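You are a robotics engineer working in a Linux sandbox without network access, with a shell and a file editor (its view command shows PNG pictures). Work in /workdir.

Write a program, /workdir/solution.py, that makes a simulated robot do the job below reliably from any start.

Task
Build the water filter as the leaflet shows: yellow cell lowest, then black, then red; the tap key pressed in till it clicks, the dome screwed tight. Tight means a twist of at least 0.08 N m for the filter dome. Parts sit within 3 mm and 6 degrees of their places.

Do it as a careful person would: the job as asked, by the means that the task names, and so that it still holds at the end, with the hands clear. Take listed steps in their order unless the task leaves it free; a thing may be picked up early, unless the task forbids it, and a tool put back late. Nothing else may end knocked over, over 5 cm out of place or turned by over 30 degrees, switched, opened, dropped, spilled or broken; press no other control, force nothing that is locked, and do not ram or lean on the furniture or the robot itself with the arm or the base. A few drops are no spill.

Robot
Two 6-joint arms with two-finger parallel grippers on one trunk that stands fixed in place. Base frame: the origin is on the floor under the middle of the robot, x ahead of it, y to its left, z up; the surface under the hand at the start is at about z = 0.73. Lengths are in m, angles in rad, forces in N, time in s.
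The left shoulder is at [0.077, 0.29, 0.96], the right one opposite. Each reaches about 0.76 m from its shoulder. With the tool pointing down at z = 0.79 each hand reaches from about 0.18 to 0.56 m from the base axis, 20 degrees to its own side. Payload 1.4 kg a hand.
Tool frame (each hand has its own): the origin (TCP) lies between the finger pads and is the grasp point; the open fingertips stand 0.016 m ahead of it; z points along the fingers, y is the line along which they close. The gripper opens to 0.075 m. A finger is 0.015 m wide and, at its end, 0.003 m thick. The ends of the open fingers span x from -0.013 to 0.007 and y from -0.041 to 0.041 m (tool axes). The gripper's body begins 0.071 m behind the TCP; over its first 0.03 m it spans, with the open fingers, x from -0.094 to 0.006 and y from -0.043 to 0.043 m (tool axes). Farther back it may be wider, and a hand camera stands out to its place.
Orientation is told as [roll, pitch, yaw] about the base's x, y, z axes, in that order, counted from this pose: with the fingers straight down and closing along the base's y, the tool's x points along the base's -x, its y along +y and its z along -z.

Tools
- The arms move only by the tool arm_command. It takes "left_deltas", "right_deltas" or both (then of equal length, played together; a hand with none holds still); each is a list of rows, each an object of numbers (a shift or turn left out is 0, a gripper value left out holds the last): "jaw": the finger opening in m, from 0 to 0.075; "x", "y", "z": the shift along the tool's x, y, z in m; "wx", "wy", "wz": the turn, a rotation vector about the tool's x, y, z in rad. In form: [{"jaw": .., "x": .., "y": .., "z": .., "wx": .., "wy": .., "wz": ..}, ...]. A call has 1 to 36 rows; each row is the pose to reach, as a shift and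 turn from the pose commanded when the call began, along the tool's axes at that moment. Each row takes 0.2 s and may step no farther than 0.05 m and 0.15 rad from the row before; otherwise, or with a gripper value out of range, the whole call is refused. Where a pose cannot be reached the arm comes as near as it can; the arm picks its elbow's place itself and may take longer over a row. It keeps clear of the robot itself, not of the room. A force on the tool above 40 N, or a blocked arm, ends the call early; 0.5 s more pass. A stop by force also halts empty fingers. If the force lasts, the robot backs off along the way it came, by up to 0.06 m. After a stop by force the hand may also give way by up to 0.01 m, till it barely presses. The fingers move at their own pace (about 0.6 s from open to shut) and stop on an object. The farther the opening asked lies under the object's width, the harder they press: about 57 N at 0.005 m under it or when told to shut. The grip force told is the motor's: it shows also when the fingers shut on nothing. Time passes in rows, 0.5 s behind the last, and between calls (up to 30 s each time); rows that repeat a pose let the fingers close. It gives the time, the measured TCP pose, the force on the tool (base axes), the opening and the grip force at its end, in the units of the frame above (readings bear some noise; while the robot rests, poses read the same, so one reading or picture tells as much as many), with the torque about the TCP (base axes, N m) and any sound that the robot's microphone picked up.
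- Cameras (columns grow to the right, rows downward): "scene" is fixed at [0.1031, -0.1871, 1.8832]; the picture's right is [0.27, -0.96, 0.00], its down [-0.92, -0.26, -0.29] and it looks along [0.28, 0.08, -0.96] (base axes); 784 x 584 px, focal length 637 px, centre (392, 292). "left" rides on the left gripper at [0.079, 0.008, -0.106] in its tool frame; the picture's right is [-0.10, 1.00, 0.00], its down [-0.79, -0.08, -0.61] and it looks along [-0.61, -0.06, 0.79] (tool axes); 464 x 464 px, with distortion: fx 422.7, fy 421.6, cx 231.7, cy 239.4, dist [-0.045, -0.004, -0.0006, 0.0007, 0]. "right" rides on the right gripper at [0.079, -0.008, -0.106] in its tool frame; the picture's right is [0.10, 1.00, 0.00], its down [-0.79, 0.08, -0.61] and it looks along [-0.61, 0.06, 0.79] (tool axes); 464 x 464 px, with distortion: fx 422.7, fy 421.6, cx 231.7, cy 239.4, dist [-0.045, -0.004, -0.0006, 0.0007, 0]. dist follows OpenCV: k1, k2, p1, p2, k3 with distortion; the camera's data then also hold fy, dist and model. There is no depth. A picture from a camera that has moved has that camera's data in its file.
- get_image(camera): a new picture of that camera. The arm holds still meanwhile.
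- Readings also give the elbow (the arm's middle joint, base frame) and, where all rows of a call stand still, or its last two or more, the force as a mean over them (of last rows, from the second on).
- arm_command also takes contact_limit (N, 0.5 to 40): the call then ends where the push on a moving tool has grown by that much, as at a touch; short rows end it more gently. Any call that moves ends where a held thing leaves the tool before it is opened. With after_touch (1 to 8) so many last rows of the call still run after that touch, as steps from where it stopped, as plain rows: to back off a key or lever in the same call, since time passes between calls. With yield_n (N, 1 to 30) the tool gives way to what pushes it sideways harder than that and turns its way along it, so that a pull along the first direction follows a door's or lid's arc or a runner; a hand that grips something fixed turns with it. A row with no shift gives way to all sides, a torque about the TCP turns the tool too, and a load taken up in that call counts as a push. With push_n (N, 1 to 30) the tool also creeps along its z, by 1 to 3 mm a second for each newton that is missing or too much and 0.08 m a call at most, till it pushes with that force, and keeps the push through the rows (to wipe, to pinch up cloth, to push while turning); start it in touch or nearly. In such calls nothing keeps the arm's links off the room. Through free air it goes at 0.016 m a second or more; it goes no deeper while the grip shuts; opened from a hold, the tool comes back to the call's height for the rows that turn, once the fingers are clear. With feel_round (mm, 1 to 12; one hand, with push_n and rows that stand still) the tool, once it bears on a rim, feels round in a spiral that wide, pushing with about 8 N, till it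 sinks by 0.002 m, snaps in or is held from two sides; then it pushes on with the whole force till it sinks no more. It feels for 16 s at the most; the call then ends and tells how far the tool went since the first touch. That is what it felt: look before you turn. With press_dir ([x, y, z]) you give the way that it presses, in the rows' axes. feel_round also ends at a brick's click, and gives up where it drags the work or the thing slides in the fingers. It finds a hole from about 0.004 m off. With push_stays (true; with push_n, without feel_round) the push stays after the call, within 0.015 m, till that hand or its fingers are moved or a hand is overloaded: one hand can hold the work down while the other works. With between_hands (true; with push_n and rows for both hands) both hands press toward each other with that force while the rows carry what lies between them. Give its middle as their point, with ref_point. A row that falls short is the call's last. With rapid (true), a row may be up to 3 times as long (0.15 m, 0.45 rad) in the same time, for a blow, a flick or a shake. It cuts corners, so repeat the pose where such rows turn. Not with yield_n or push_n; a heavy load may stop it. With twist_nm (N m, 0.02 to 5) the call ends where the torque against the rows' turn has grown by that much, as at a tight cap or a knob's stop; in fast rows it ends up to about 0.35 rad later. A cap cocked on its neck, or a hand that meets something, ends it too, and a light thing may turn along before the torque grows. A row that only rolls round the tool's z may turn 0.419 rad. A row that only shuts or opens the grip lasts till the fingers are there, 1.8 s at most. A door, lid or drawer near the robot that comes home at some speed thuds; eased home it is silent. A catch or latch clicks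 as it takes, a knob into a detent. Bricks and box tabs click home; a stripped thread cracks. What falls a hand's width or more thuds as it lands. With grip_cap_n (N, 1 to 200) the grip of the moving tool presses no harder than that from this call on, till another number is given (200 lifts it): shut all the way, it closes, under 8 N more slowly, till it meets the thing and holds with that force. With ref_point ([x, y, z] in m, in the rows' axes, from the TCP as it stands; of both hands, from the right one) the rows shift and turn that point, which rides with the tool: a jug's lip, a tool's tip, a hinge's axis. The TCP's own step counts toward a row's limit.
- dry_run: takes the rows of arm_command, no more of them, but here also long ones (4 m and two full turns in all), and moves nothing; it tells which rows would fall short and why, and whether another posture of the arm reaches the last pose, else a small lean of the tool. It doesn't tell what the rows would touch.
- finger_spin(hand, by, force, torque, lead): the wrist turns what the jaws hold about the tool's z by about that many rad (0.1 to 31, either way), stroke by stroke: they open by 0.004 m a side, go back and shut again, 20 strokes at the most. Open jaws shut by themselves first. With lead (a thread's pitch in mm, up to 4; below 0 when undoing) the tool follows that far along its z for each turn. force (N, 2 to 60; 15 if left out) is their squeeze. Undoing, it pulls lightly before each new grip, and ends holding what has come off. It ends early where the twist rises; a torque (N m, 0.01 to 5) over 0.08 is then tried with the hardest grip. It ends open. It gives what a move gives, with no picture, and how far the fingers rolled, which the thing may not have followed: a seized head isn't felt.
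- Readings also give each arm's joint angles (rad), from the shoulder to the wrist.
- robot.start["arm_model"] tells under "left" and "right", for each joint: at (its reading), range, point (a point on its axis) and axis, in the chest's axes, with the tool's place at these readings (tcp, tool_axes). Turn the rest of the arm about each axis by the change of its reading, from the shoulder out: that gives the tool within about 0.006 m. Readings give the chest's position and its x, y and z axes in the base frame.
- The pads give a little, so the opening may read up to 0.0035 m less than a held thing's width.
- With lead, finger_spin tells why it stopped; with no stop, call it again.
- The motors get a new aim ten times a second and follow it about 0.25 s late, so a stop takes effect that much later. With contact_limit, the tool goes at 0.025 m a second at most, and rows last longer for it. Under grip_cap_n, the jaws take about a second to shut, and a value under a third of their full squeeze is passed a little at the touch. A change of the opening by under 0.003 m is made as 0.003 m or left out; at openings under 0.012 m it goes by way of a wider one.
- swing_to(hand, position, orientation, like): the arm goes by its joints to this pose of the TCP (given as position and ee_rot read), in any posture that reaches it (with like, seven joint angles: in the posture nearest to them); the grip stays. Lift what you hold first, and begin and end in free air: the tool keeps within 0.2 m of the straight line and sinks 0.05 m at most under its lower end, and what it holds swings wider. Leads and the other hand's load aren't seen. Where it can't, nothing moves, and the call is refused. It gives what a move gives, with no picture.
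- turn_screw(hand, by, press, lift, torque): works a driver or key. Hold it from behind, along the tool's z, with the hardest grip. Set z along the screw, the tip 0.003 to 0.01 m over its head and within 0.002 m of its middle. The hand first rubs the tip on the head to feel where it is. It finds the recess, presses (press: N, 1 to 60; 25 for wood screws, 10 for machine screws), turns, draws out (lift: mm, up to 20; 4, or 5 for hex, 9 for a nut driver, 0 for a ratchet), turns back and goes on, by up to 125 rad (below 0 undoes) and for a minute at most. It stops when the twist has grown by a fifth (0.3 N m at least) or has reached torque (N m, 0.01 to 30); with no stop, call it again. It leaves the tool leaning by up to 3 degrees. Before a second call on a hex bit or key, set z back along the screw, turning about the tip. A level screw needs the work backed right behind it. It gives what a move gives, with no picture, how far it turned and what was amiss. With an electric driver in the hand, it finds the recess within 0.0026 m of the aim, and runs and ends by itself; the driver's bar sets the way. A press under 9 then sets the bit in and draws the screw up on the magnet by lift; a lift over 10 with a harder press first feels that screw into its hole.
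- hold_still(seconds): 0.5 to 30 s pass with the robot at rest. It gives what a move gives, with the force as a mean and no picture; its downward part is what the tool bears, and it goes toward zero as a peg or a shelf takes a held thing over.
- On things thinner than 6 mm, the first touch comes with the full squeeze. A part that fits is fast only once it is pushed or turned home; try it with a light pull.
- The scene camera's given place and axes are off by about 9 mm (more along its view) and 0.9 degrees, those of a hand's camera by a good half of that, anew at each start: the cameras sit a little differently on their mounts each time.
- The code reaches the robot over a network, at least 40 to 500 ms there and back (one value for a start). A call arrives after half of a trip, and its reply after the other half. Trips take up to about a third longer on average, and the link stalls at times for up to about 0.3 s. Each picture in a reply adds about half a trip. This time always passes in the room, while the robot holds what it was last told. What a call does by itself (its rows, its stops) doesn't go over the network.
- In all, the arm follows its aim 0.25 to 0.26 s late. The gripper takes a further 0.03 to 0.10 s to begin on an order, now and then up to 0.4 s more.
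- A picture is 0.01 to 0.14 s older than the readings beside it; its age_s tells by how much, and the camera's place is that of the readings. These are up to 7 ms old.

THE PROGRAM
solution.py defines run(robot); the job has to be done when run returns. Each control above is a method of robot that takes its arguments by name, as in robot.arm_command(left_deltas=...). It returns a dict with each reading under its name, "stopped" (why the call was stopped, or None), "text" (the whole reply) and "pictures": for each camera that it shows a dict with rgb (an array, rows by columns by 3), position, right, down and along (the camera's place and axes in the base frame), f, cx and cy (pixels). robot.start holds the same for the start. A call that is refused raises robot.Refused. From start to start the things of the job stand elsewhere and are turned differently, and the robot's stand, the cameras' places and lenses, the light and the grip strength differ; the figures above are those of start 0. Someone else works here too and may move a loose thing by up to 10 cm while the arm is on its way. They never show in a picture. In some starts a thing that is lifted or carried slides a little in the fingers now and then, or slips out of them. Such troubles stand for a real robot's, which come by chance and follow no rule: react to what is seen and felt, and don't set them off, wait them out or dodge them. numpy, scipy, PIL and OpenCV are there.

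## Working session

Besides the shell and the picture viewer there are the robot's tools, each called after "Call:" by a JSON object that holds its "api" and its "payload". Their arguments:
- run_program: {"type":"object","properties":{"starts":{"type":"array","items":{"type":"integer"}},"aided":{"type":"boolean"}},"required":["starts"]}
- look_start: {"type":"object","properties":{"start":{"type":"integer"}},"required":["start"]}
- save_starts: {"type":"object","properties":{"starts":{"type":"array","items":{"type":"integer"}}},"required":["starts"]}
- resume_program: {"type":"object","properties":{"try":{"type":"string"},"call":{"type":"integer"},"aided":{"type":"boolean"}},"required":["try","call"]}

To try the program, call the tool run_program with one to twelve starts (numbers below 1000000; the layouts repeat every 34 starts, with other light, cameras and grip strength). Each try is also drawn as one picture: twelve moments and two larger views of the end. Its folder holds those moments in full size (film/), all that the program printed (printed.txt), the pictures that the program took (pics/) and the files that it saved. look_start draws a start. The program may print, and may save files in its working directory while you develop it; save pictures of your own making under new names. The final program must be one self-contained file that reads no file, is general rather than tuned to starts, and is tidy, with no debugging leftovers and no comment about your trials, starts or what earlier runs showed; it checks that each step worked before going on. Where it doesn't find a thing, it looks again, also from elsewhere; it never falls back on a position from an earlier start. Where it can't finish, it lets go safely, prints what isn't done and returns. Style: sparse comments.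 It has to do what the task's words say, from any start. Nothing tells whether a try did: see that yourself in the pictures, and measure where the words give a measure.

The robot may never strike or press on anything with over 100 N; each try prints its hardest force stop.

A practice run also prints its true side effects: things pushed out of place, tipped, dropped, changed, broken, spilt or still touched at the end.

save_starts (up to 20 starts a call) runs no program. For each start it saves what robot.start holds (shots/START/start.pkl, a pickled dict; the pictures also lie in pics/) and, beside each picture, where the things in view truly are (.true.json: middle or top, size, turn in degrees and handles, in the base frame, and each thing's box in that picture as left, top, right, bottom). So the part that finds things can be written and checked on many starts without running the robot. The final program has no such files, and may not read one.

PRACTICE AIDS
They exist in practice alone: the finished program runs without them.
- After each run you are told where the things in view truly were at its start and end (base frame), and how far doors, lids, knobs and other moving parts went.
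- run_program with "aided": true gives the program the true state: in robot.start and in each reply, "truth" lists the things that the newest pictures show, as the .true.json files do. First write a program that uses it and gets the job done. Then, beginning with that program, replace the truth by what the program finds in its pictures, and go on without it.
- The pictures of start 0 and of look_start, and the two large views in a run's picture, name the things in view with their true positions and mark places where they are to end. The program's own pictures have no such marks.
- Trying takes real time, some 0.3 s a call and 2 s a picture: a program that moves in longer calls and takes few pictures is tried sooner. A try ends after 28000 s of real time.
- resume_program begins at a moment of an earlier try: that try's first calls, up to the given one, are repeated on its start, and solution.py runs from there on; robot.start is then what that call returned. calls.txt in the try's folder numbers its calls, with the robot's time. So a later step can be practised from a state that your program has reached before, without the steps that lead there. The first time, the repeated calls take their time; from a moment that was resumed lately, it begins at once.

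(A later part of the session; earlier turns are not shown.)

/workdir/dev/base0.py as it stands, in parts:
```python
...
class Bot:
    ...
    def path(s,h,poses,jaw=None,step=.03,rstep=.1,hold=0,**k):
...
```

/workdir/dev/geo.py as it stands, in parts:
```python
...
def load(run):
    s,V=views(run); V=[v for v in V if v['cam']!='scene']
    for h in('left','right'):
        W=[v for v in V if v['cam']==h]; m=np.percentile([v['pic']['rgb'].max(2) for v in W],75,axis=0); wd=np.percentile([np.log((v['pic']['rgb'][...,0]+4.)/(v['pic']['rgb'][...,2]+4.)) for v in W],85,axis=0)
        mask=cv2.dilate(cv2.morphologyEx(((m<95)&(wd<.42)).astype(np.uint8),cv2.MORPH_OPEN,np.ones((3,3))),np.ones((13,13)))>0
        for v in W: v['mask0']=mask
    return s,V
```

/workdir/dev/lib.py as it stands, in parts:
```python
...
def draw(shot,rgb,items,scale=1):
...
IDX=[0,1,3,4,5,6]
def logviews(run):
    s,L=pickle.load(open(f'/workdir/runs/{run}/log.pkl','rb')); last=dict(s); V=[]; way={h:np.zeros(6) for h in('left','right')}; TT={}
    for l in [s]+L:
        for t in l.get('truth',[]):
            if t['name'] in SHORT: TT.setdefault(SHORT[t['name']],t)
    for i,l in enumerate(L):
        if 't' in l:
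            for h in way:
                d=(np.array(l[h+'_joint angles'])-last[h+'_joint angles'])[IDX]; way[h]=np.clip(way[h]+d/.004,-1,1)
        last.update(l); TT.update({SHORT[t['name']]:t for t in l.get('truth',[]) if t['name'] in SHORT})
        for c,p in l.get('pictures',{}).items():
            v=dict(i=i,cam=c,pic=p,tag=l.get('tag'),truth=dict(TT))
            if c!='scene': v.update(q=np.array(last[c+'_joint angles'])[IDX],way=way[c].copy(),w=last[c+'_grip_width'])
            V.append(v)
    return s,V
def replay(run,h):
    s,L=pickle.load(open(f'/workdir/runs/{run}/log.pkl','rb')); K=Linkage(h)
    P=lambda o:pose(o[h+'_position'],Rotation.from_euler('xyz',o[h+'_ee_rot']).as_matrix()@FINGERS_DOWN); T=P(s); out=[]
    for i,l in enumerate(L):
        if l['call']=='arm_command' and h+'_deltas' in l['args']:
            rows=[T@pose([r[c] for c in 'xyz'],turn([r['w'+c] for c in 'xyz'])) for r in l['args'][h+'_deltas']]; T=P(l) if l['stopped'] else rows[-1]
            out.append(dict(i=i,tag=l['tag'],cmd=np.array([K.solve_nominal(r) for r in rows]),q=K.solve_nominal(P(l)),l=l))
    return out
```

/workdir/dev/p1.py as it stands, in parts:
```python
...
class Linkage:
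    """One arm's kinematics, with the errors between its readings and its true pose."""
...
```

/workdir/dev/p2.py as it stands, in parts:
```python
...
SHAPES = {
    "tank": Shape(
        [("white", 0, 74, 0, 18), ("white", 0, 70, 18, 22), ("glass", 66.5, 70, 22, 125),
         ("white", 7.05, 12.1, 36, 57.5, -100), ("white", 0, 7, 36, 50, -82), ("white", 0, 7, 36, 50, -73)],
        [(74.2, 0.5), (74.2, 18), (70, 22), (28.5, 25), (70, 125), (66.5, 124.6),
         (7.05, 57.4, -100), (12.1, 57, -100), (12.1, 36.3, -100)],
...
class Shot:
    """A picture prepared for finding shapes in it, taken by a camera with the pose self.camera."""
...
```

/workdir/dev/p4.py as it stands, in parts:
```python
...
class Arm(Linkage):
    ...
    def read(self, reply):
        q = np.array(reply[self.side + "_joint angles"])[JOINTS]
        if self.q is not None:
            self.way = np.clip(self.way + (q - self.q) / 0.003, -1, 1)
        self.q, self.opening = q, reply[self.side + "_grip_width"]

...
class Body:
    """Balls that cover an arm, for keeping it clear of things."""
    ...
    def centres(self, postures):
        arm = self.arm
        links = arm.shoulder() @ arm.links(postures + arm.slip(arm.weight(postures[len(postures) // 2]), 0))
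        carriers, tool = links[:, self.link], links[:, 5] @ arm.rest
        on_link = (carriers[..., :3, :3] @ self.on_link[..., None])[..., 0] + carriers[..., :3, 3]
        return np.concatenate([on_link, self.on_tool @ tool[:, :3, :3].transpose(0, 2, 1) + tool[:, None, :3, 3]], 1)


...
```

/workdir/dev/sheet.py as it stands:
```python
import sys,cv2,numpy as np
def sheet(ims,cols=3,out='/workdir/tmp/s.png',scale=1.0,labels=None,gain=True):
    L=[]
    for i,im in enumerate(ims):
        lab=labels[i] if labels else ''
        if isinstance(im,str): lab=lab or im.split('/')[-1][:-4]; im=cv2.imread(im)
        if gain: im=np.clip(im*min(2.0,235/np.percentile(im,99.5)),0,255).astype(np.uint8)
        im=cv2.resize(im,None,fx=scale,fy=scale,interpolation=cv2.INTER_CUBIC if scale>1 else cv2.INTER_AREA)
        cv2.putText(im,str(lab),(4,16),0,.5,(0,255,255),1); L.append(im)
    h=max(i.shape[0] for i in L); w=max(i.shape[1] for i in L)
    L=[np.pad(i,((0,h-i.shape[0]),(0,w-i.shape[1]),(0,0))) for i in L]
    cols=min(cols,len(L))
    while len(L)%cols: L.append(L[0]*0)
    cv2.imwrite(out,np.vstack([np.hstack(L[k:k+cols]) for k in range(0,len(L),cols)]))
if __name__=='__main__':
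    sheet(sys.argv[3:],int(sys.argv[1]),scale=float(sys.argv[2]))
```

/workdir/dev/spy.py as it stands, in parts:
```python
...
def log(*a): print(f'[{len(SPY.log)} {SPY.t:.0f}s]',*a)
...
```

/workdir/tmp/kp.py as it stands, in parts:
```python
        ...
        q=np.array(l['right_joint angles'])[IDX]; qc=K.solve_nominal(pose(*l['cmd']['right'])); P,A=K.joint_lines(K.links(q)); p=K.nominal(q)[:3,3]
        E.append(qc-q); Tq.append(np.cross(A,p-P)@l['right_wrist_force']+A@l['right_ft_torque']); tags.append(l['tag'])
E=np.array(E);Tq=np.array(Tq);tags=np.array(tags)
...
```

Call:
{"api": "run_program", "payload": {"starts": [0,7,21], "aided": true}}

```text
start 0: the program ran to its end; ended at 307 s after 207 calls; force stops 0; side effects: filter dome is still touched; picture: runs/009_start0/film.png
truly, at the start (base frame, m): mineral stone case middle [0.52, 0.14, 0.765], turned -90.0 degrees; filter deck middle [0.385, 0.175, 0.755], turned -90.0 degrees; cartridge sleeve middle [0.303, -0.02, 0.774], turned 49.0 degrees; sand cell middle [0.319, -0.194, 0.752], turned -147.0 degrees; charcoal cell middle [0.585, -0.145, 0.752], turned 146.0 degrees; resin cell middle [0.581, -0.255, 0.752], turned -18.0 degrees; tank ring middle [0.385, 0.363, 0.784], turned -84.0 degrees; tank lid middle [0.452, -0.419, 0.761], turned -134.0 degrees; tap key middle [0.365, -0.25, 0.752], turned -9.0 degrees; filter dome middle [0.489, -0.141, 0.771], turned 179.0 degrees; filter tank middle [0.461, 0.0, 0.804], turned -90.0 degrees; teak board middle [0.46, 0.0, 0.742], turned -90.0 degrees; red checked towel middle [0.424, -0.737, 0.751], its own corners [[0.417, -0.645, 0.731], [0.355, -0.778, 0.731], [0.43, -0.826, 0.741], [0.454, -0.665, 0.731]], 25%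 lying open; wooden tray middle [-0.02, -0.615, 0.741], turned 0.0 degrees
truly, at the end (base frame, m): mineral stone case middle [0.479, 0.0, 0.787], turned -104.0 degrees; filter deck middle [0.479, -0.001, 0.872], turned -122.0 degrees; cartridge sleeve middle [0.479, -0.002, 0.866], turned 15.0 degrees; resin cell middle [0.48, -0.001, 0.888], turned 18.0 degrees; tank ring middle [0.385, 0.363, 0.784], turned -84.0 degrees; tank lid middle [0.452, -0.419, 0.761], turned -134.0 degrees; tap key middle [0.365, -0.25, 0.752], turned -9.0 degrees; filter dome middle [0.479, -0.001, 0.914], turned 150.0 degrees; filter tank middle [0.461, 0.0, 0.804], turned -90.0 degrees; teak board middle [0.46, 0.0, 0.742], turned -90.0 degrees; filter leaflet middle [0.749, -0.329, 0.863], turned -90.0 degrees
 [ 18.   0. -17.]
[68 117s] deck right rate 2.77 pitch 0.50 w 48.8 taken [1.3 0.  0.  2.4 3.  2.3]
[74 124s]   load 1.4 own 1 [ 0.8  0.4  0.7 -1.9 -0.2] both 2 [ 0.9  0.2  0.4 -3.5  0.1]
[78 131s]   enter [-1.1 -0.9 -1.1 -3.7  3.7] F [ 1.1  0.3 -4.6]
[82 134s]   seen [True, True] [-0.5 -1.1  0.3 -0.4 -1.7] true [18. -1. 68.]
[88 145s] sleeve right rate 2.72 pitch 0.50 w 47.2 taken [ 0.8  0.   1.9 -2.3  1.6 -1.9]
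[94 151s]   load 0.6 own 1 [-1.2 -0.1  0.1 -5.6  7.1] both 2 [-0.8 -0.3  0.3 -6.9  4.3]
[97 162s]   enter [-2.2 -0.9  0.   1.3  3.5] F [ 1.9  0.9 -4.1]
[101 165s]   seen [True, True] [-0.7 -0.2  0.8  4.5 -1.4] true [17. -2. 62.]
[107 176s] yellow right rate 2.76 pitch 0.38 w 31.4 taken [-2.2  0.   0.6  1.9 -0.3  4.1]
[113 183s]   load 0.1 own 1 [ 0.4  0.1 -0.6  5.3 -3.4] both 2 [ 0.1 -0.1 -0.7  6.4 -1.5]
[118 193s]   enter [-1.8 -0.5 -0.6  1.8  6.1] F [ 0.1 -0.2 -2.4]
[122 196s]   seen [False, False] [ 0.1 -0.1  0.   0.   0. ] true [17. -2. 44.]
[131 210s] black right rate 2.79 pitch 0.38 w 31.4 taken [-0.1  0.   0.4 -4.6  2.9  1.8]
[137 216s]   load 0.7 own 1 [  0.9   0.4   0.3  14.7 -17.9] both 2 [  0.9   0.7   0.    7.5 -10.5]
[142 225s]   enter [-1.8  0.3 -0.   3.5  3.7] F [ 0.4 -0.4 -2.3]
[146 228s]   seen [False, False] [ 0.3 -0.1  0.   0.   0. ] true [18. -1. 64.]
[155 242s] red right rate 2.78 pitch 0.38 w 31.4 taken [ -4.6   0.   -2.3  -5.2 -11.7   4.3]
[161 249s]   load 1.1 own 1 [ 0.2  0.7 -0.6  8.7 -2.5] both 2 [-0.3  1.  -0.5  8.7 -8.8]
[165 257s]   enter [-0.4 -2.   3.  -4.3 -8. ] F [ 0.4  0.7 -2.7]
[173 268s]   enter [ 0.4  1.6  2.7  6.8 -7.3] F [-0.2  0.  -3.1]
[181 274s]   enter [  -1.2   -3.7    8.3 -125.    -0.3] F [ -1.1 -10.3 -29.5]
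[188 278s]   seen [True, True] [  1.6   1.2   8.3 -36.4  -8.3] true [18. -1. 97.]
[196 292s] dome right rate 3.08 pitch 0.62 w 57.1 taken [-0.6  0.  -0.1  0.1  0.3 -7.3]
[202 299s]   load 1.3 own 1 [-0.2 -0.1 -1.   0.3  5.3] both 2 [-1.3  0.7 -1.2  0.2  4.2]
[207 307s]   enter [-0.8  0.3 -6.1 -5.9  2.6] F [-0.1  0.3 -2.3]
Traceback (most recent call last):
  File "solution.py", line 1380, in run
    try: f(SPY)
         ~^^^^^
  File "solution.py", line 1420, in run
    keep(rig)
    ~~~~^^^^^
  File "solution.py", line 1386, in keep
    r=rig.robot; rig.robot=None; pickle.dump(rig.__dict__,open(name,'wb')); rig.robot=r
                                 ~~~~~~~~~~~^^^^^^^^^^^^^^^^^^^^^^^^^^^^^^
_pickle.PicklingError: Can't pickle <class '<run_path>.Arm'>: import of module '<run_path>' failed

cpu 35

start 7: the program ran to its end; ended at 328 s after 180 calls; force stops 0; side effects: filter dome is still touched; picture: runs/009_start7/film.png
truly, at the start (base frame, m): mineral stone case middle [0.483, 0.204, 0.765], turned -4.0 degrees; filter deck middle [0.335, 0.225, 0.755], turned -90.0 degrees; cartridge sleeve middle [0.544, 0.342, 0.774], turned 83.0 degrees; sand cell middle [0.55, -0.324, 0.752], turned -154.0 degrees; charcoal cell middle [0.317, -0.127, 0.752], turned 60.0 degrees; resin cell middle [0.452, -0.172, 0.752], turned 21.0 degrees; tank ring middle [0.365, 0.436, 0.784], turned -172.0 degrees; tank lid middle [0.301, -0.293, 0.761], turned 150.0 degrees; tap key middle [0.288, -0.074, 0.752], turned -114.0 degrees; filter dome middle [0.253, 0.018, 0.771], turned -55.0 degrees; filter tank middle [0.411, 0.05, 0.804], turned -90.0 degrees; teak board middle [0.41, 0.05, 0.742], turned -90.0 degrees
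truly, at the end (base frame, m): mineral stone case middle [0.429, 0.05, 0.787], turned -20.0 degrees; filter deck middle [0.428, 0.05, 0.873], turned -120.0 degrees; cartridge sleeve middle [0.428, 0.05, 0.867], turned 52.0 degrees; resin cell middle [0.429, 0.05, 0.888], turned 53.0 degrees; tank ring middle [0.319, 0.402, 0.784], turned -169.0 degrees; tank lid middle [0.301, -0.293, 0.761], turned 150.0 degrees; tap key middle [0.288, -0.074, 0.752], turned -114.0 degrees; filter dome middle [0.428, 0.05, 0.914], turned 6.0 degrees; filter tank middle [0.411, 0.05, 0.804], turned -90.0 degrees; teak board middle [0.41, 0.05, 0.742], turned -90.0 degrees; filter leaflet middle [0.691, -0.26, 0.863], turned -90.0 degrees
-0.2  0.5 -1.   5.4  4.1]
[54 116s]   enter [-0.7  0.3 -0.4 -0.4  1.4] F [ 1.5 -0.5 -3. ]
[58 119s]   seen [True, True] [-0.4  0.5 -0.4  2.5  1. ] true [ 18.   0. -17.]
[65 134s] deck left rate 2.99 pitch 0.25 w 48.5 taken [-1.   0.  -0.4  1.2 -2.8  4.5]
[71 142s]   load 0.7 own 1 [  0.8  -0.8  -1.7 -43.6 -41.7] both 2 [  0.8  -0.5  -2.1 -44.7 -44.7]
[76 152s]   enter [-0.1  1.1 -0.3  1.1 -0.3] F [ 0.2 -1.  -4.3]
[80 155s]   seen [True, True] [-0.2  0.8  0.  -0.4 -0. ] true [18.  0. 68.]
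[87 169s] sleeve left rate 2.83 pitch 0.38 w 47.5 taken [ 0.4  0.  -0.7  5.5  4.  -0.1]
[93 178s]   load 1.0 own 1 [-1.3  0.9 -1.1 10.1 11.6] both 2 [-0.5  1.4 -1.8  8.9 12. ]
[97 191s]   enter [-1.9 -1.1  0.9 -2.2 -0.1] F [ 0.9 -1.1 -4.8]
[101 194s]   seen [True, True] [-1.2 -0.2  0.7 -7.7  5.5] true [17.  1. 62.]
[109 209s] yellow right rate 2.81 pitch 0.38 w 31.2 taken [-0.1  0.   1.2 -0.3  0.1  3.8]
[115 217s]   load 0.9 own 1 [ 1.1  1.2 -0.6 13.  -5.8] both 2 [ 1.4  1.2 -1.   9.4 -5.3]
[117 223s]   enter [-0.6 -1.7 -1.8 -5.1 -0.8] F [-0.2  0.5 -1.3]
[121 226s]   seen [False, False] [-0.1  0.1  0.   0.   0. ] true [17. -1. 44.]
[127 239s] black right rate 2.77 pitch 0.38 w 31.4 taken [-0.6  0.   0.3 -3.5  1.8  3.5]
[133 246s]   load 0.1 own 1 [ 0.9  1.2 -0.  15.9 -7.7] both 2 [ 0.6  0.8  0.1 15.4 -8. ]
[138 258s]   enter [-0.1 -1.   0.1  6.  -1.8] F [-0.5  1.5 -0.9]
[142 261s]   seen [False, False] [-0.1  0.   0.1  0.   0. ] true [19. -1. 64.]
[148 273s] red right rate 2.80 pitch 0.38 w 31.2 taken [ 0.7  0.   0.9 -1.2  0.8 -1. ]
[154 280s]   load 0.2 own 1 [ 0.7  1.2  0.3 17.9 -9.7] both 2 [ 0.3  0.7  0.2 10.4 -4.2]
[158 290s]   enter [-0.5 -1.6  0.7 -5.6 -3. ] F [-0.   0.2 -2.7]
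[162 293s]   seen [True, False] [ -0.4  -0.5   1.2   1.3 -20.9] true [17. -2. 84.]
[169 308s] dome left rate 2.85 pitch 0.62 w 56.6 taken [0.3 0.  0.1 7.7 1.3 4.7]
[175 317s]   load 1.8 own 1 [-0.6  0.6 -0.1  5.5  5.5] both 2 [-0.7  0.7 -0.6  5.7  3.8]
[180 328s]   enter [-1.6  2.2 -5.9 13.8  7.3] F [ 0.3 -0.2 -3.1]
Traceback (most recent call last):
  File "solution.py", line 1380, in run
    try: f(SPY)
         ~^^^^^
  File "solution.py", line 1420, in run
    keep(rig)
    ~~~~^^^^^
  File "solution.py", line 1386, in keep
    r=rig.robot; rig.robot=None; pickle.dump(rig.__dict__,open(name,'wb')); rig.robot=r
                                 ~~~~~~~~~~~^^^^^^^^^^^^^^^^^^^^^^^^^^^^^^
_pickle.PicklingError: Can't pickle <class '<run_path>.Arm'>: import of module '<run_path>' failed

cpu 37

start 21: the program ran to its end; ended at 328 s after 197 calls; force stops 0; side effects: filter dome is still touched; picture: runs/009_start21/film.png
truly, at the start (base frame, m): mineral stone case middle [0.52, 0.14, 0.765], turned -90.0 degrees; filter deck middle [0.402, 0.194, 0.755], turned -90.0 degrees; cartridge sleeve middle [0.574, 0.205, 0.774], turned 87.0 degrees; sand cell middle [0.565, -0.374, 0.752], turned -67.0 degrees; charcoal cell middle [0.604, -0.141, 0.752], turned 14.0 degrees; resin cell middle [0.302, -0.017, 0.752], turned -140.0 degrees; tank ring middle [0.492, 0.371, 0.784], turned 85.0 degrees; tank lid middle [0.403, -0.345, 0.761], turned -136.0 degrees; tap key middle [0.398, -0.209, 0.752], turned 97.0 degrees; filter dome middle [0.318, -0.089, 0.771], turned 5.0 degrees; filter tank middle [0.461, 0.0, 0.804], turned -90.0 degrees; teak board middle [0.46, 0.0, 0.742], turned -90.0 degrees
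truly, at the end (base frame, m): mineral stone case middle [0.479, 0.001, 0.787], turned -105.0 degrees; filter deck middle [0.479, 0.0, 0.872], turned -105.0 degrees; cartridge sleeve middle [0.478, -0.001, 0.866], turned 72.0 degrees; tank ring middle [0.527, 0.319, 0.784], turned 84.0 degrees; tank lid middle [0.403, -0.345, 0.761], turned -136.0 degrees; tap key middle [0.398, -0.209, 0.752], turned 97.0 degrees; filter dome middle [0.484, 0.002, 0.929], turned -27.0 degrees; filter tank middle [0.461, 0.0, 0.804], turned -90.0 degrees; teak board middle [0.46, 0.0, 0.742], turned -90.0 degrees; filter leaflet middle [0.741, -0.31, 0.863], turned -90.0 degrees
18.   1. -17.]
[63 119s] deck left rate 2.79 pitch 0.38 w 48.8 taken [ 0.   0.  -0.1 -1.8  0.5  1.8]
[69 127s]   load 1.2 own 1 [ 0.2  0.   0.2 -0.2 -0.1] both 2 [ 0.5  0.6 -0.  -0.5  0.3]
[74 137s]   enter [-1.2 -0.2 -0.4 -3.1 -0.7] F [ 1.6 -0.5 -3.1]
[78 140s]   seen [True, True] [-0.7  0.2  0.2  0.1 -2.2] true [18.  0. 68.]
[86 154s] sleeve left rate 2.71 pitch 0.50 w 47.2 taken [-0.3  0.  -0.1  5.3 -0.4  2.7]
[92 162s]   load 1.0 own 1 [-1.2  1.2  0.5 17.7  8.3] both 2 [ 0.6  0.7  0.1 14.9 -4.4]
[95 173s]   enter [-1.5 -1.6  0.4  1.6 -2.6] F [ 0.7 -0.9 -4.7]
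[99 176s]   seen [True, False] [ 0.1 -0.3  0.7 -7.8  1.2] true [19.  1. 62.]
[108 192s] yellow right rate 2.71 pitch 0.50 w 31.5 taken [-1.5  0.   0.   0.1 -3.7  3.8]
[114 199s]   load 0.8 own 1 [ -1.7  -0.1   0.4  16.1 -12.1] both 2 [-1.1 -0.   0.  11.5 -4.9]
[116 206s]   enter [-1.6 -0.   1.2 -0.2  5.4] F [ 0.8  0.3 -5.7]
[120 208s]   seen [False, False] [ 0.4 -0.1 -0.1  0.   0. ] true [17.  1. 44.]
[129 224s] black right rate 2.72 pitch 0.50 w 31.7 taken [-1.8  0.  -2.7 -8.6  2.  -3.3]
[135 230s]   load 0.4 own 1 [  1.7   0.3  -0.9  21.  -16.1] both 2 [  1.   -0.1  -0.9  15.6 -11.2]
[140 241s]   enter [-0.2 -1.3  4.7 -3.2 -9.5] F [ 1.4  1.4 -5.4]
[147 251s]   enter [  2.2  -0.3   3.6   2.1 -13.3] F [-0.5  0.3 -3.4]
[153 260s]   enter [ 1.3  1.1  3.   8.6 -3.6] F [ 0.5  0.1 -5.8]
[160 265s]   seen [False, False] [-0.1 -0.2 -0.   0.   0. ] true [18.  0. 64.]
[166 277s] red right rate 2.59 pitch 0.50 w 31.2 taken [ 0.6  0.   0.6 -6.8 -1.   3.8]
[172 285s]   load -0.1 own 1 [ 0.9  1.7 -1.   2.  -6.7] both 2 [ 0.2  1.  -0.7  0.7 -7.4]
[176 295s]   enter [-2.1  0.3  0.3  4.4  5.8] F [ 1.4  0.4 -4.5]
[180 298s]   seen [False, False] [0.5 0.1 0.  0.  0. ] true [16.  0. 84.]
[186 310s] dome right rate 3.03 pitch 0.62 w 56.6 taken [-1.2  0.  -0.1 -1.   1.   0. ]
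[192 318s]   load 1.5 own 1 [ -0.5  -0.4  -7.3 -16.5  22.1] both 2 [  0.1  -0.2  -9.4 -14.6  19.4]
[197 328s]   enter [  4.1   3.8   7.8  12.1 -21.2] F [ 0.5  0.2 -6.9]
Traceback (most recent call last):
  File "solution.py", line 1380, in run
    try: f(SPY)
         ~^^^^^
  File "solution.py", line 1420, in run
    keep(rig)
    ~~~~^^^^^
  File "solution.py", line 1386, in keep
    r=rig.robot; rig.robot=None; pickle.dump(rig.__dict__,open(name,'wb')); rig.robot=r
                                 ~~~~~~~~~~~^^^^^^^^^^^^^^^^^^^^^^^^^^^^^^
_pickle.PicklingError: Can't pickle <class '<run_path>.Arm'>: import of module '<run_path>' failed

cpu 37
```

View /workdir/runs/009_start0/film.png

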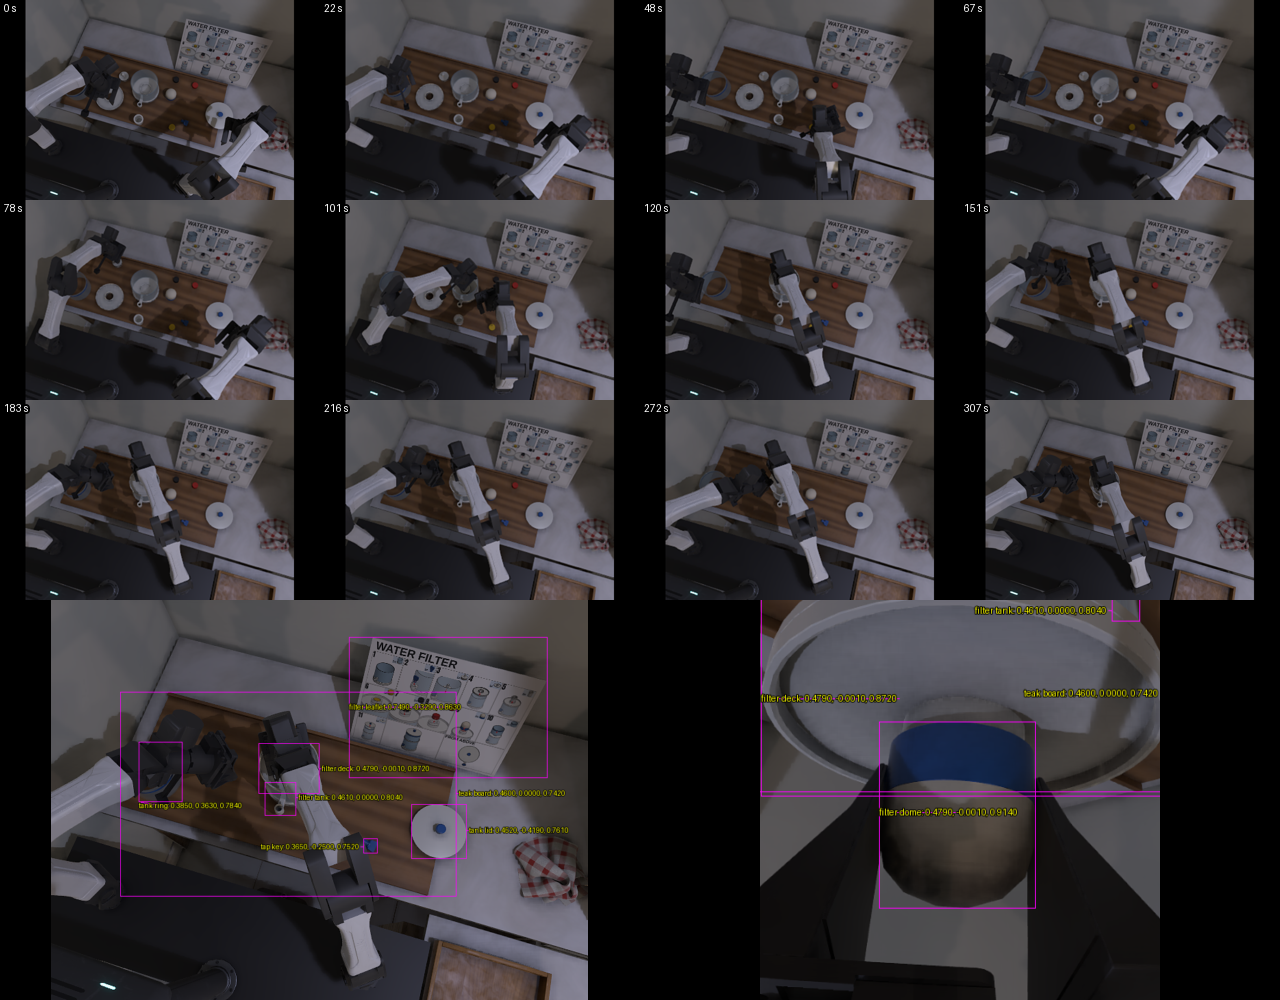

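```bash
cd /workdir && cat >> dev/lib.py <<'E'
def fitsheet(run,idx,cols=4,scale=1,out='/workdir/tmp/s.png',only=None):
    s,L=pickle.load(open(f'/workdir/runs/{run}/log.pkl','rb')); F=pickle.load(open(f'/workdir/runs/{run}/fits.pkl','rb')); ims=[]
    for i in idx:
        cam,p=next(iter(L[i]['pictures'].items())); sh=Shot(p,np.eye(4)); it=[]; txt=[]
        for f in F:
            if f[0]==i and f[1] and (not only or f[1] in only):
                sh.masked=np.unpackbits(f[7])[:sh.masked.size].reshape(sh.masked.shape); it.append((SHAPES[f[1]],f[2],'')); txt.append('%s %.2f %.2f %.2f'%(f[1],*f[3:6]))
        im=draw(sh,p['rgb'],it,scale)
        if cam=='scene': im=cv2.resize(im[int(100*scale):int(564*scale),int(120*scale):int(584*scale)],(int(464*scale),)*2)
        else: im=im[::-1,::-1].copy()
        for k,t in enumerate([f'{i} {cam} {L[i]["tag"]}']+txt): cv2.putText(im,t,(3,12+12*k),0,.4,(0,255,255),1)
        ims.append(im)
    while len(ims)%cols: ims.append(ims[0]*0)
    if os.path.exists(out): os.remove(out)
    cv2.imwrite(out,np.vstack([np.hstack(ims[k:k+cols]) for k in range(0,len(ims),cols)]))
def pics(run,tag=None):
    s,L=pickle.load(open(f'/workdir/runs/{run}/log.pkl','rb')); return [i for i,l in enumerate(L) if l.get('pictures') and (tag is None or l['tag']==tag)]
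E
cat > dev/show.py <<'E'
# show.py RUN tag|indices [cols] [scale] [only,...]
exec(open('/workdir/dev/lib.py').read())
a=sys.argv; idx=eval(a[2]) if a[2][0] in '[r' and a[2][:3] not in('red','rin') else pics(a[1],a[2]); print(list(idx))
fitsheet(a[1],idx,int(a[3]) if len(a)>3 else 4,float(a[4]) if len(a)>4 else .85,only=a[5].split(',') if len(a)>5 else None)
E
python dev/show.py 009_start0 red; head -8 runs/009_start0/printed.txt; sed -n 163,186p runs/009_start0/calls.txt | cut -c1-200
```

```text
[148, 157, 159, 160, 166, 167, 174, 175, 182, 183, 186, 187]
[35 67s] found 11
[37 70s] the case is not where it was
[47 85s] case left rate 2.85 pitch 0.38 w 12.5 taken [ 0.5  0.   0.5  3.1 -1.6 -5.1]
[53 93s]   load 0.5 own 1 [ 0.1 -0.5  0.4 -1.1  4.9] both 2 [-0.4  0.1  0.6 -2.2  3.9]
[57 101s]   enter [-1.   0.4 -0.4 -4.3  4.8] F [ 1.1 -0.7 -2.7]
[61 104s]   seen [True, True] [-0.7  0.1 -0.   4.9  1.4] true [ 18.   0. -17.]
[68 117s] deck right rate 2.77 pitch 0.50 w 48.8 taken [1.3 0.  0.  2.4 3.  2.3]
[74 124s]   load 1.4 own 1 [ 0.8  0.4  0.7 -1.9 -0.2] both 2 [ 0.9  0.2  0.4 -3.5  0.1]
163 251.9 s arm_command
164 253.2 s arm_command
165 257.2 s arm_command
166 258.4 s arm_command
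167 258.4 s get_image
168 258.7 s get_image
169 260.0 s arm_command
170 261.1 s arm_command
171 262.3 s arm_command
172 263.9 s arm_command
173 267.6 s arm_command
174 268.8 s arm_command
175 268.8 s get_image
176 269.2 s get_image
177 270.4 s arm_command
178 271.6 s arm_command
179 272.4 s arm_command
180 273.1 s arm_command
181 274.5 s arm_command
182 275.2 s arm_command
183 275.3 s get_image
184 275.7 s get_image
185 276.8 s arm_command
186 278.4 s arm_command
```

View /workdir/tmp/s.png

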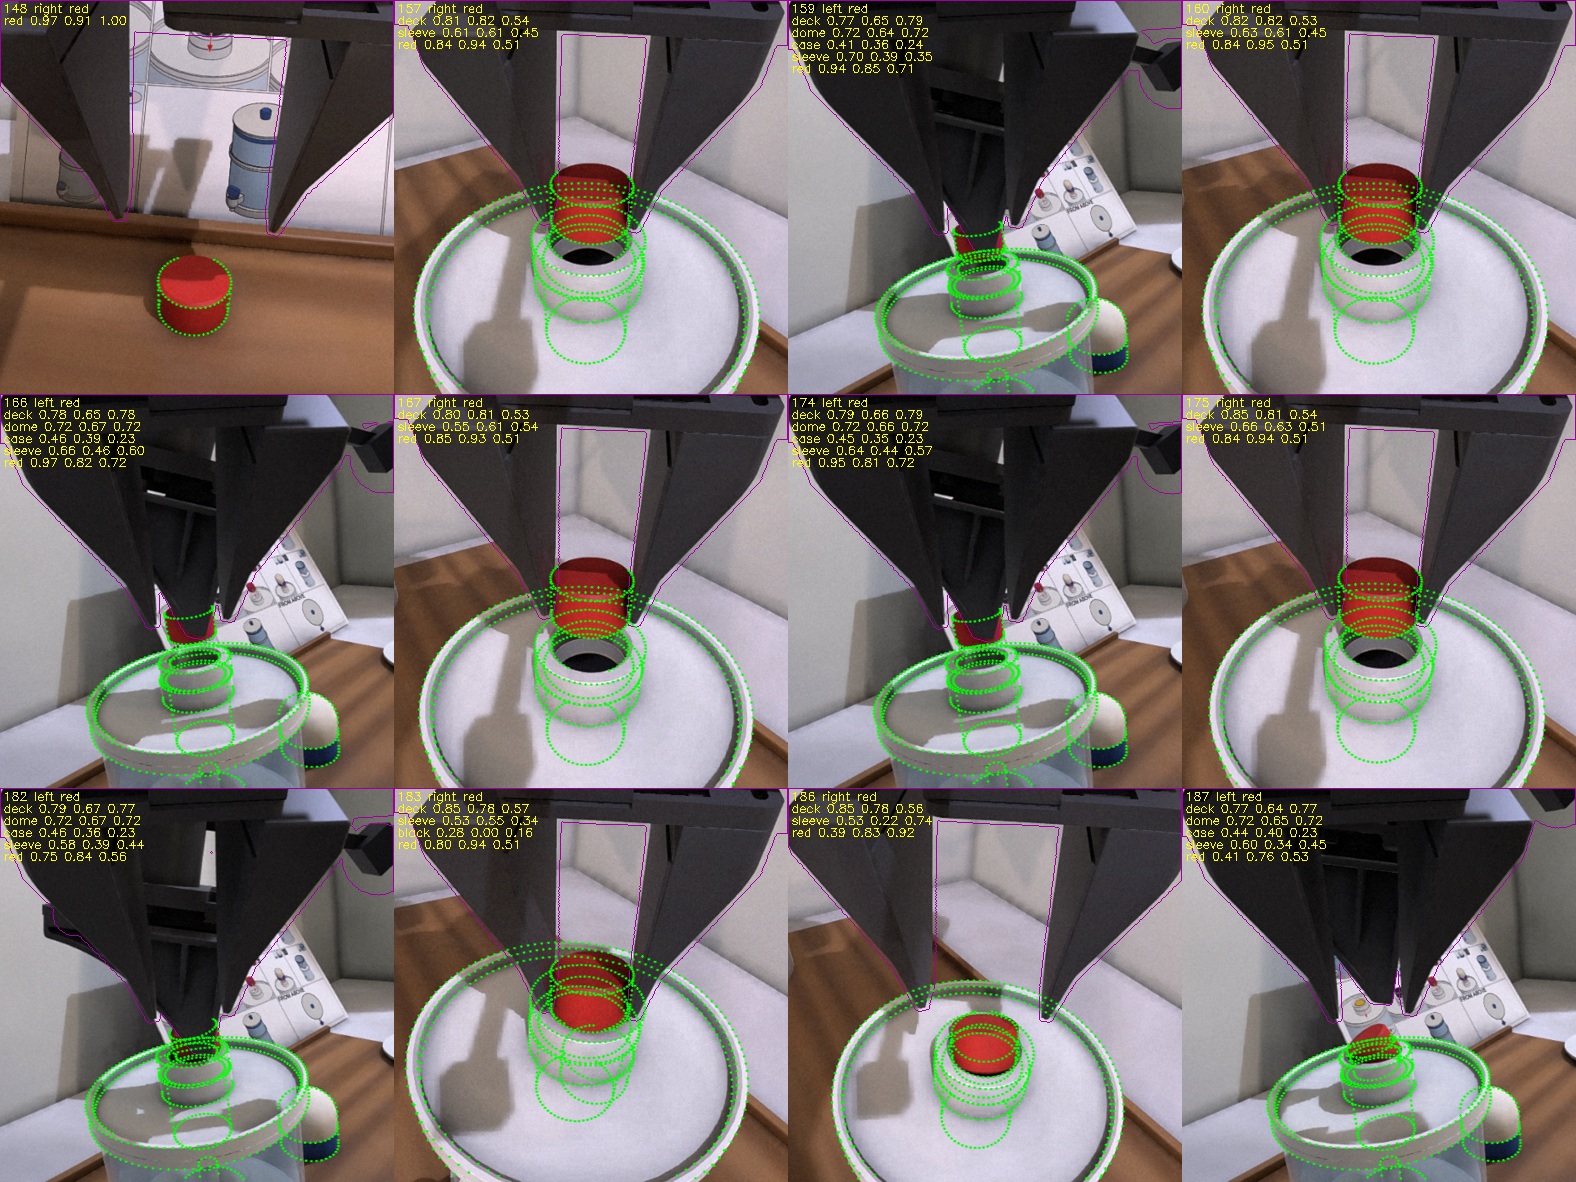

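```bash
cd /workdir && cat > tmp/q1.py <<'E'
exec(open('/workdir/dev/lib.py').read())
run,h,a,b=sys.argv[1],sys.argv[2],int(sys.argv[3]),int(sys.argv[4]); K=Linkage(h)
for r in replay(run,h):
    if a<=r['i']<=b:
        l=r['l']; q=np.array(l[h+'_joint angles'])[IDX]
        extra=[x for x in l['text'].split('\n') if not x.startswith(('t:','left','right','chest'))]
        print(r['i'],len(r['cmd']),'t',l['t'],'q',q,'lag',((r['cmd'][-1]-q)*1e3).round(),'z',l[h+'_position'][2],'F',l[h+'_wrist_force'],'w',l[h+'_grip_width'],l['stopped'],extra)
E
python tmp/q1.py 009_start0 right 152 185; python dev/show.py 009_start0 '[157,159]' 2 2 red
```

```text
152 4 t 239.7 q [0.101 0.935 1.33  0.468 1.628 0.084] lag [ 4. -1.  3. -9.  5. -4.] z 0.7679 F [-0.8, -0.4, 0.3] w 0.0574 None []
153 5 t 241.3 q [0.099 0.935 1.33  0.469 1.627 0.082] lag [ 2. -5.  2. -1.  4.  1.] z 0.7683 F [-0.1, 0.2, 0.9] w 0.0314 None []
154 3 t 242.4 q [0.101 0.885 1.293 0.555 1.62  0.084] lag [  4. -19.  -5.   2.  -1.   8.] z 0.7985 F [-0.2, 0.5, -1.6] w 0.0314 None []
155 10 t 245.0 q [ 0.632  0.785  0.834  1.122  1.532 -0.161] lag [  5. -19.   2.   2.  -3.  -3.] z 0.9563 F [4.2, 2.9, 1.2] w 0.0314 None []
156 2 t 246.0 q [ 0.632  0.771  0.946  1.028  1.531 -0.152] lag [  5. -24.  14. -12.  -1.   2.] z 0.9344 F [3.6, 2.8, 1.1] w 0.0314 None []
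161 2 t 250.5 q [ 0.621  0.618  1.246  0.757  1.511 -0.161] lag [ -2. -18.   8.  -9.  -2.  -2.] z 0.9322 F [3.2, 2.9, 0.8] w 0.0314 None []
162 4 t 251.9 q [ 0.628  0.618  1.248  0.754  1.511 -0.155] lag [ 3.  1.  4. -6. -2.  7.] z 0.9317 F [0.4, -0.2, -0.2] w 0.0314 None []
163 4 t 253.2 q [ 0.621  0.616  1.243  0.757  1.51  -0.155] lag [-2.  3.  5. -6. -0.  6.] z 0.9334 F [-0.2, 0.0, -0.2] w 0.0314 None []
164 17 t 257.2 q [ 0.635  0.759  1.021  0.965  1.543 -0.161] lag [ 2. 13.  6.  8.  3. -1.] z 0.9211 F [-0.9, -0.3, 1.3] w 0.0314 None []
165 3 t 258.4 q [ 0.63   0.766  0.929  1.049  1.534 -0.155] lag [ -3.  14. -21.  12.  -2.   4.] z 0.9412 F [-0.5, -0.3, -0.9] w 0.0314 None []
168 2 t 260.0 q [ 0.586  0.876  0.744  1.194  1.417 -0.166] lag [ -0.  25. -34.  21.  -2.  -2.] z 0.9358 F [-5.0, -2.8, -1.7] w 0.0314 None []
169 3 t 261.1 q [ 0.593  0.895  0.702  1.218  1.415 -0.161] lag [ 5.  0.  9. -7. -1.  6.] z 0.938 F [0.9, 0.4, 0.2] w 0.0314 None []
170 3 t 262.3 q [ 0.588  0.911  0.712  1.215  1.428 -0.168] lag [ -1. -12.   7. -10.   1.  -1.] z 0.9275 F [2.8, 0.6, -0.4] w 0.0314 None []
171 5 t 263.9 q [ 0.595  0.908  0.714  1.213  1.414 -0.161] lag [  4. -14.   7. -11.  -6.   7.] z 0.9285 F [-1.6, -0.9, -0.5] w 0.0314 None []
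172 16 t 267.6 q [ 0.634  0.763  1.018  0.958  1.532 -0.152] lag [ 4. 19. 12. 14.  4.  3.] z 0.9205 F [-1.6, -1.7, 2.2] w 0.0314 None []
173 3 t 268.8 q [ 0.63   0.777  0.916  1.059  1.527 -0.155] lag [-2. 12. -5.  1. -5. -6.] z 0.9392 F [-4.7, -2.7, -1.4] w 0.0314 None []
176 2 t 270.4 q [ 0.667  0.855  0.787  1.161  1.625 -0.157] lag [ 11.  43. -55.  37.  28.  -0.] z 0.9349 F [-1.3, -1.5, -0.6] w 0.0314 None []
177 3 t 271.6 q [ 0.667  0.874  0.75   1.19   1.637 -0.152] lag [ 13.  18. -18.   6.  28.   8.] z 0.9353 F [-3.0, -1.3, -0.5] w 0.0314 None []
178 3 t 272.4 q [ 0.668  0.874  0.75   1.187  1.637 -0.152] lag [ 14.  27. -25.   9.  34.  -6.] z 0.9358 F [0.5, -0.9, -0.2] w 0.0314 None []
179 3 t 273.1 q [ 0.668  0.874  0.75   1.187  1.637 -0.152] lag [ 15.  35. -32.  12.  40.  -8.] z 0.9357 F [-0.3, 0.2, 0.5] w 0.0314 None []
180 18 t 274.5 q [ 0.667  0.874  0.789  1.159  1.639 -0.152] lag [ -34.  -66.  220. -178.  -94.  -12.] z 0.9249 F [-1.8, -1.5, -1.0] w 0.0314 None []
181 2 t 275.2 q [ 0.667  0.874  0.789  1.159  1.639 -0.152] lag [ -35.  -77.  114. -104.  -94.  -12.] z 0.9249 F [-2.8, -1.6, -0.4] w 0.0314 None []
184 4 t 276.8 q [ 0.667  0.876  0.789  1.159  1.637 -0.152] lag [  8.  28. -27.  15.  25.   1.] z 0.925 F [-0.5, -0.1, -1.2] w 0.0455 None []
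185 4 t 278.4 q [ 0.658  0.988  0.421  1.426  1.611 -0.154] lag [  2.  -5.  20. -18.  20.  -5.] z 0.9622 F [-1.1, 0.0, -1.0] w 0.0455 None []
[157, 159]
```

View /workdir/tmp/s.png

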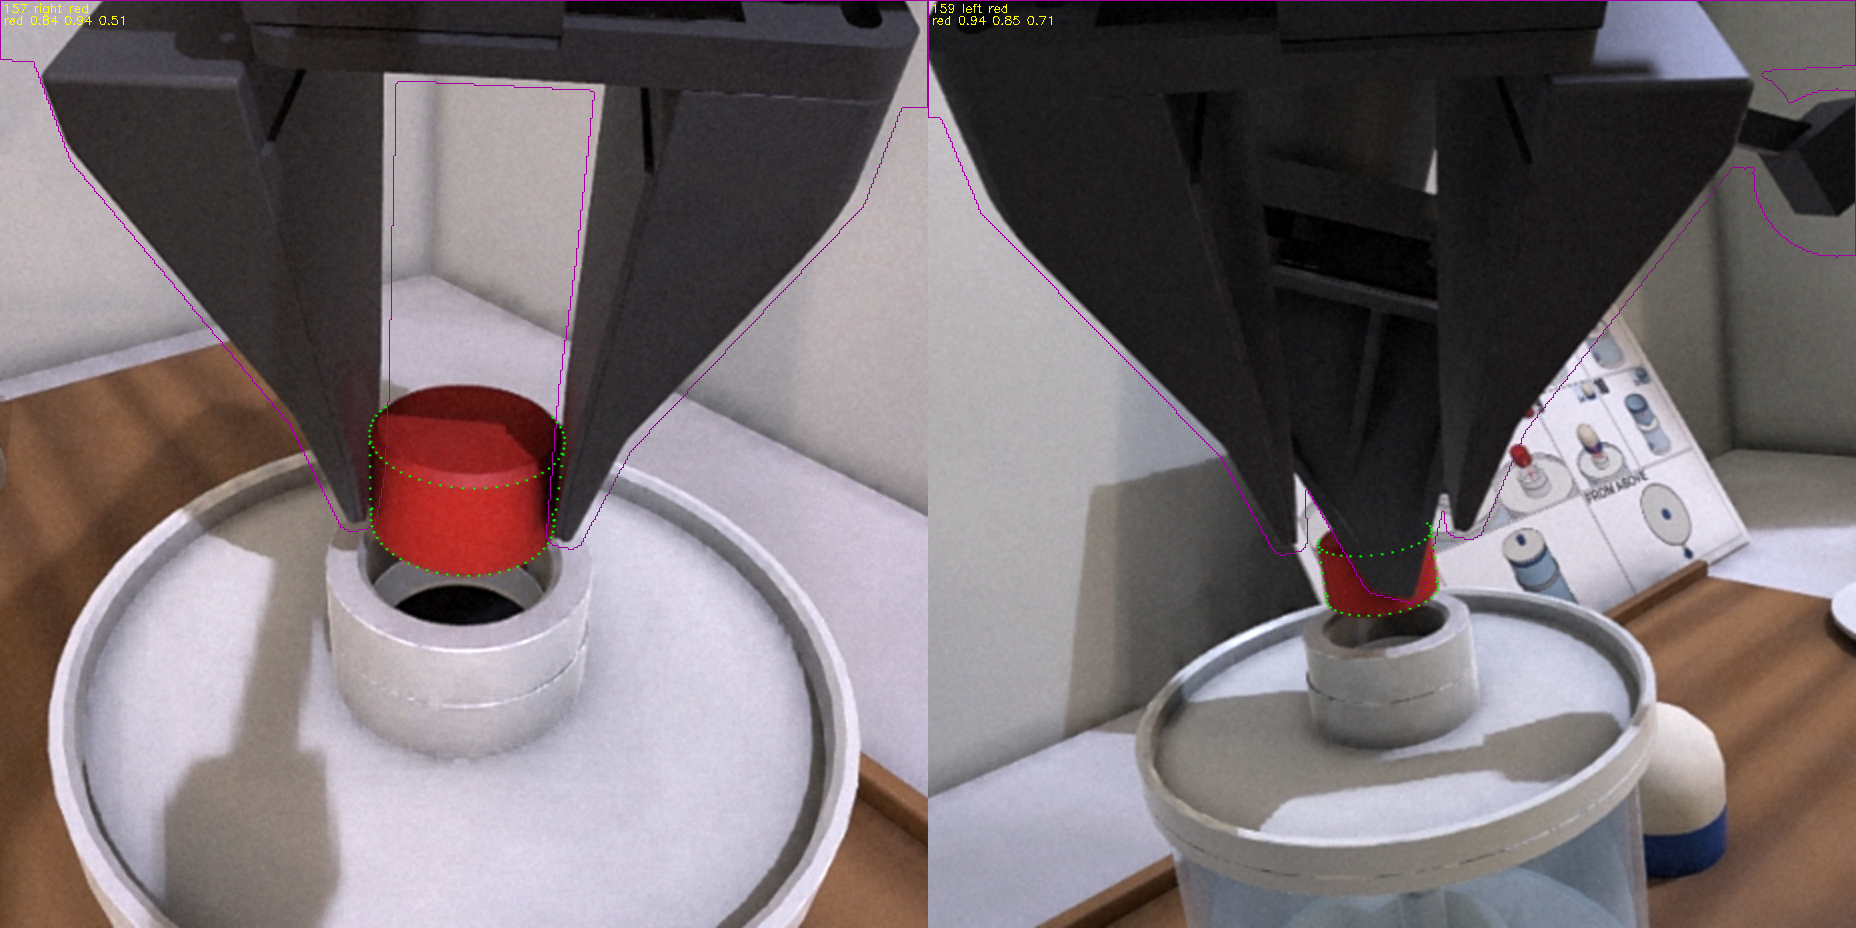

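```bash
cd /workdir && python tmp/q1.py 009_start0 right 146 152; cat > tmp/q2.py <<'E'
exec(open('/workdir/dev/lib.py').read())
s,L=pickle.load(open('runs/009_start0/log.pkl','rb'))
print(L[180]['text'])
K={h:Linkage(h) for h in('left','right')}
for h in K: K[h].errors*=0
for i in (158,164,168,172,176,180,185):
    B={h:Body(K[h],L[i][h+'_grip_width']) for h in K}; C={h:B[h].centres(np.array(L[i][h+'_joint angles'])[IDX][None])[0] for h in K}
    D=cdist(C['left'],C['right'])-B['left'].radii[:,None]-B['right'].radii; a,b=np.unravel_index(D.argmin(),D.shape); print(i,D.min().round(3),a,b,C['left'][a],C['right'][b])
E
python tmp/q2.py
```

```text
147 10 t 234.1 q [0.099 0.857 1.283 0.571 1.627 0.086] lag [-4. 20.  1. -2.  3. -4.] z 0.8148 F [-1.0, 0.2, 0.4] w 0.0574 None []
149 5 t 235.9 q [0.099 0.935 1.311 0.476 1.616 0.084] lag [ -4.   8.  17. -15.  -2.  -2.] z 0.7725 F [-1.9, 0.1, 0.8] w 0.0574 None []
150 3 t 237.0 q [0.105 0.935 1.332 0.457 1.628 0.089] lag [ 1.  5.  5. -1.  4.  7.] z 0.7678 F [0.3, -0.7, 0.1] w 0.0574 None []
151 4 t 238.4 q [0.096 0.935 1.323 0.471 1.616 0.091] lag [-3.  2.  9. -9. -1.  4.] z 0.7699 F [0.3, -0.2, 1.2] w 0.0574 None []
152 4 t 239.7 q [0.101 0.935 1.33  0.468 1.628 0.084] lag [ 4. -1.  3. -9.  5. -4.] z 0.7679 F [-0.8, -0.4, 0.3] w 0.0574 None []
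t: 274.5
left_position: [0.398, 0.0628, 0.9635]
left_ee_rot: [0.124, -0.682, -0.728]
left_wrist_force: [-0.4, 0.7, -0.1]
left_ft_torque: [-0.02, 0.02, 0.01]
left_grip_width: 0.0257
left_grasp_force: 0.1
left_joint angles: [0.648, 0.101, 0.0, 1.894, 0.459, 1.644, -0.061]
left_elbow: [0.0968, 0.272, 1.223]
right_position: [0.4683, -0.0013, 0.9249]
right_ee_rot: [-0.117, -0.304, 0.825]
right_wrist_force: [-1.8, -1.5, -1.0]
right_ft_torque: [0.01, 0.02, 0.02]
right_grip_width: 0.0314
right_grasp_force: 56.4
right_joint angles: [0.667, 0.874, 0.0, 0.789, 1.159, 1.639, -0.152]
right_elbow: [0.2349, -0.1619, 1.1289]
right hand out of reach, approached as far as the arm can: row 4 (row 4: the arm would meet the other arm; short by 0.005 m and 0.017 rad)
right joints allow a turn about the tool's z of: [2.269, 0.0]
chest position: [0.0001, 0.0001, 0.9599]
chest axes: [[1.0, 0.0, 0.0], [0.0, 1.0, 0.0], [0.0, 0.0, 1.0]]
158 0.019 46 26 [0.3892 0.0366 1.0117] [0.4246 0.0097 1.0134]
164 0.018 52 9 [0.3937 0.0234 1.0576] [ 0.4489 -0.0135  1.0868]
168 0.033 73 18 [0.4237 0.0628 1.0624] [0.4687 0.0302 1.0349]
172 0.019 52 9 [0.3934 0.0225 1.0579] [ 0.4501 -0.0132  1.0859]
176 0.012 46 26 [0.3892 0.0356 1.0116] [0.4225 0.0184 1.0123]
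180 0.013 12 9 [0.3886 0.0408 1.0756] [0.4497 0.0068 1.0918]
185 0.006 73 18 [0.4241 0.0626 1.0618] [0.4547 0.0484 1.0534]
```

```bash
cd /workdir && python dev/show.py 009_start21 dome 4 1 dome; python tmp/q1.py 009_start21 right 183 200
```

```text
[182, 188, 190, 191]
183 8 t 307.3 q [ 0.585  0.372  2.491 -0.241  1.319 -0.405] lag [ 3.  9.  2. -1. -7. -8.] z 0.7588 F [0.0, 0.0, 0.3] w 0.075 None []
184 5 t 309.0 q [ 0.583  0.374  2.491 -0.243  1.319 -0.405] lag [ 2. -2.  1.  2. -1. -2.] z 0.7587 F [-0.6, -0.4, 1.1] w 0.0566 None []
185 3 t 310.3 q [ 0.581  0.253  2.468 -0.079  1.318 -0.41 ] lag [ -4. -10. -12.  -4.  -7.  -4.] z 0.787 F [-0.8, 0.2, -1.6] w 0.0566 None []
186 11 t 313.5 q [0.628 0.565 1.297 0.733 1.648 0.065] lag [ -5.   5. -17.  -4.   6.   5.] z 0.9427 F [-3.1, -3.0, -2.9] w 0.0564 None []
187 2 t 314.5 q [0.634 0.572 1.349 0.661 1.651 0.07 ] lag [ -0.   4.   6. -26.   3.   1.] z 0.9273 F [-0.9, -0.3, -0.2] w 0.0564 None []
192 2 t 320.4 q [0.621 0.613 1.274 0.723 1.635 0.061] lag [ -3.   5. -17.  -4.  -3.  -3.] z 0.9274 F [-3.5, -2.3, -1.9] w 0.0564 None []
193 4 t 321.9 q [0.627 0.613 1.255 0.731 1.644 0.07 ] lag [  4. -13.   9. -27.   5.   3.] z 0.9334 F [0.8, 1.3, -1.0] w 0.0564 None []
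194 3 t 323.1 q [0.623 0.613 1.271 0.714 1.641 0.065] lag [ -4.   5.  -1. -15.  -8.  -5.] z 0.9295 F [0.2, 0.4, 0.2] w 0.0564 None []
195 4 t 324.6 q [0.63  0.611 1.26  0.726 1.639 0.061] lag [  1. -12.   7. -22.  -6.  -0.] z 0.9325 F [1.8, 1.1, -1.1] w 0.0564 None []
196 15 t 328.2 q [0.634 0.548 1.431 0.536 1.656 0.073] lag [ 0. 28. 26. 14. -4.  0.] z 0.9237 F [-0.5, -1.3, 5.3] w 0.0564 None []
```

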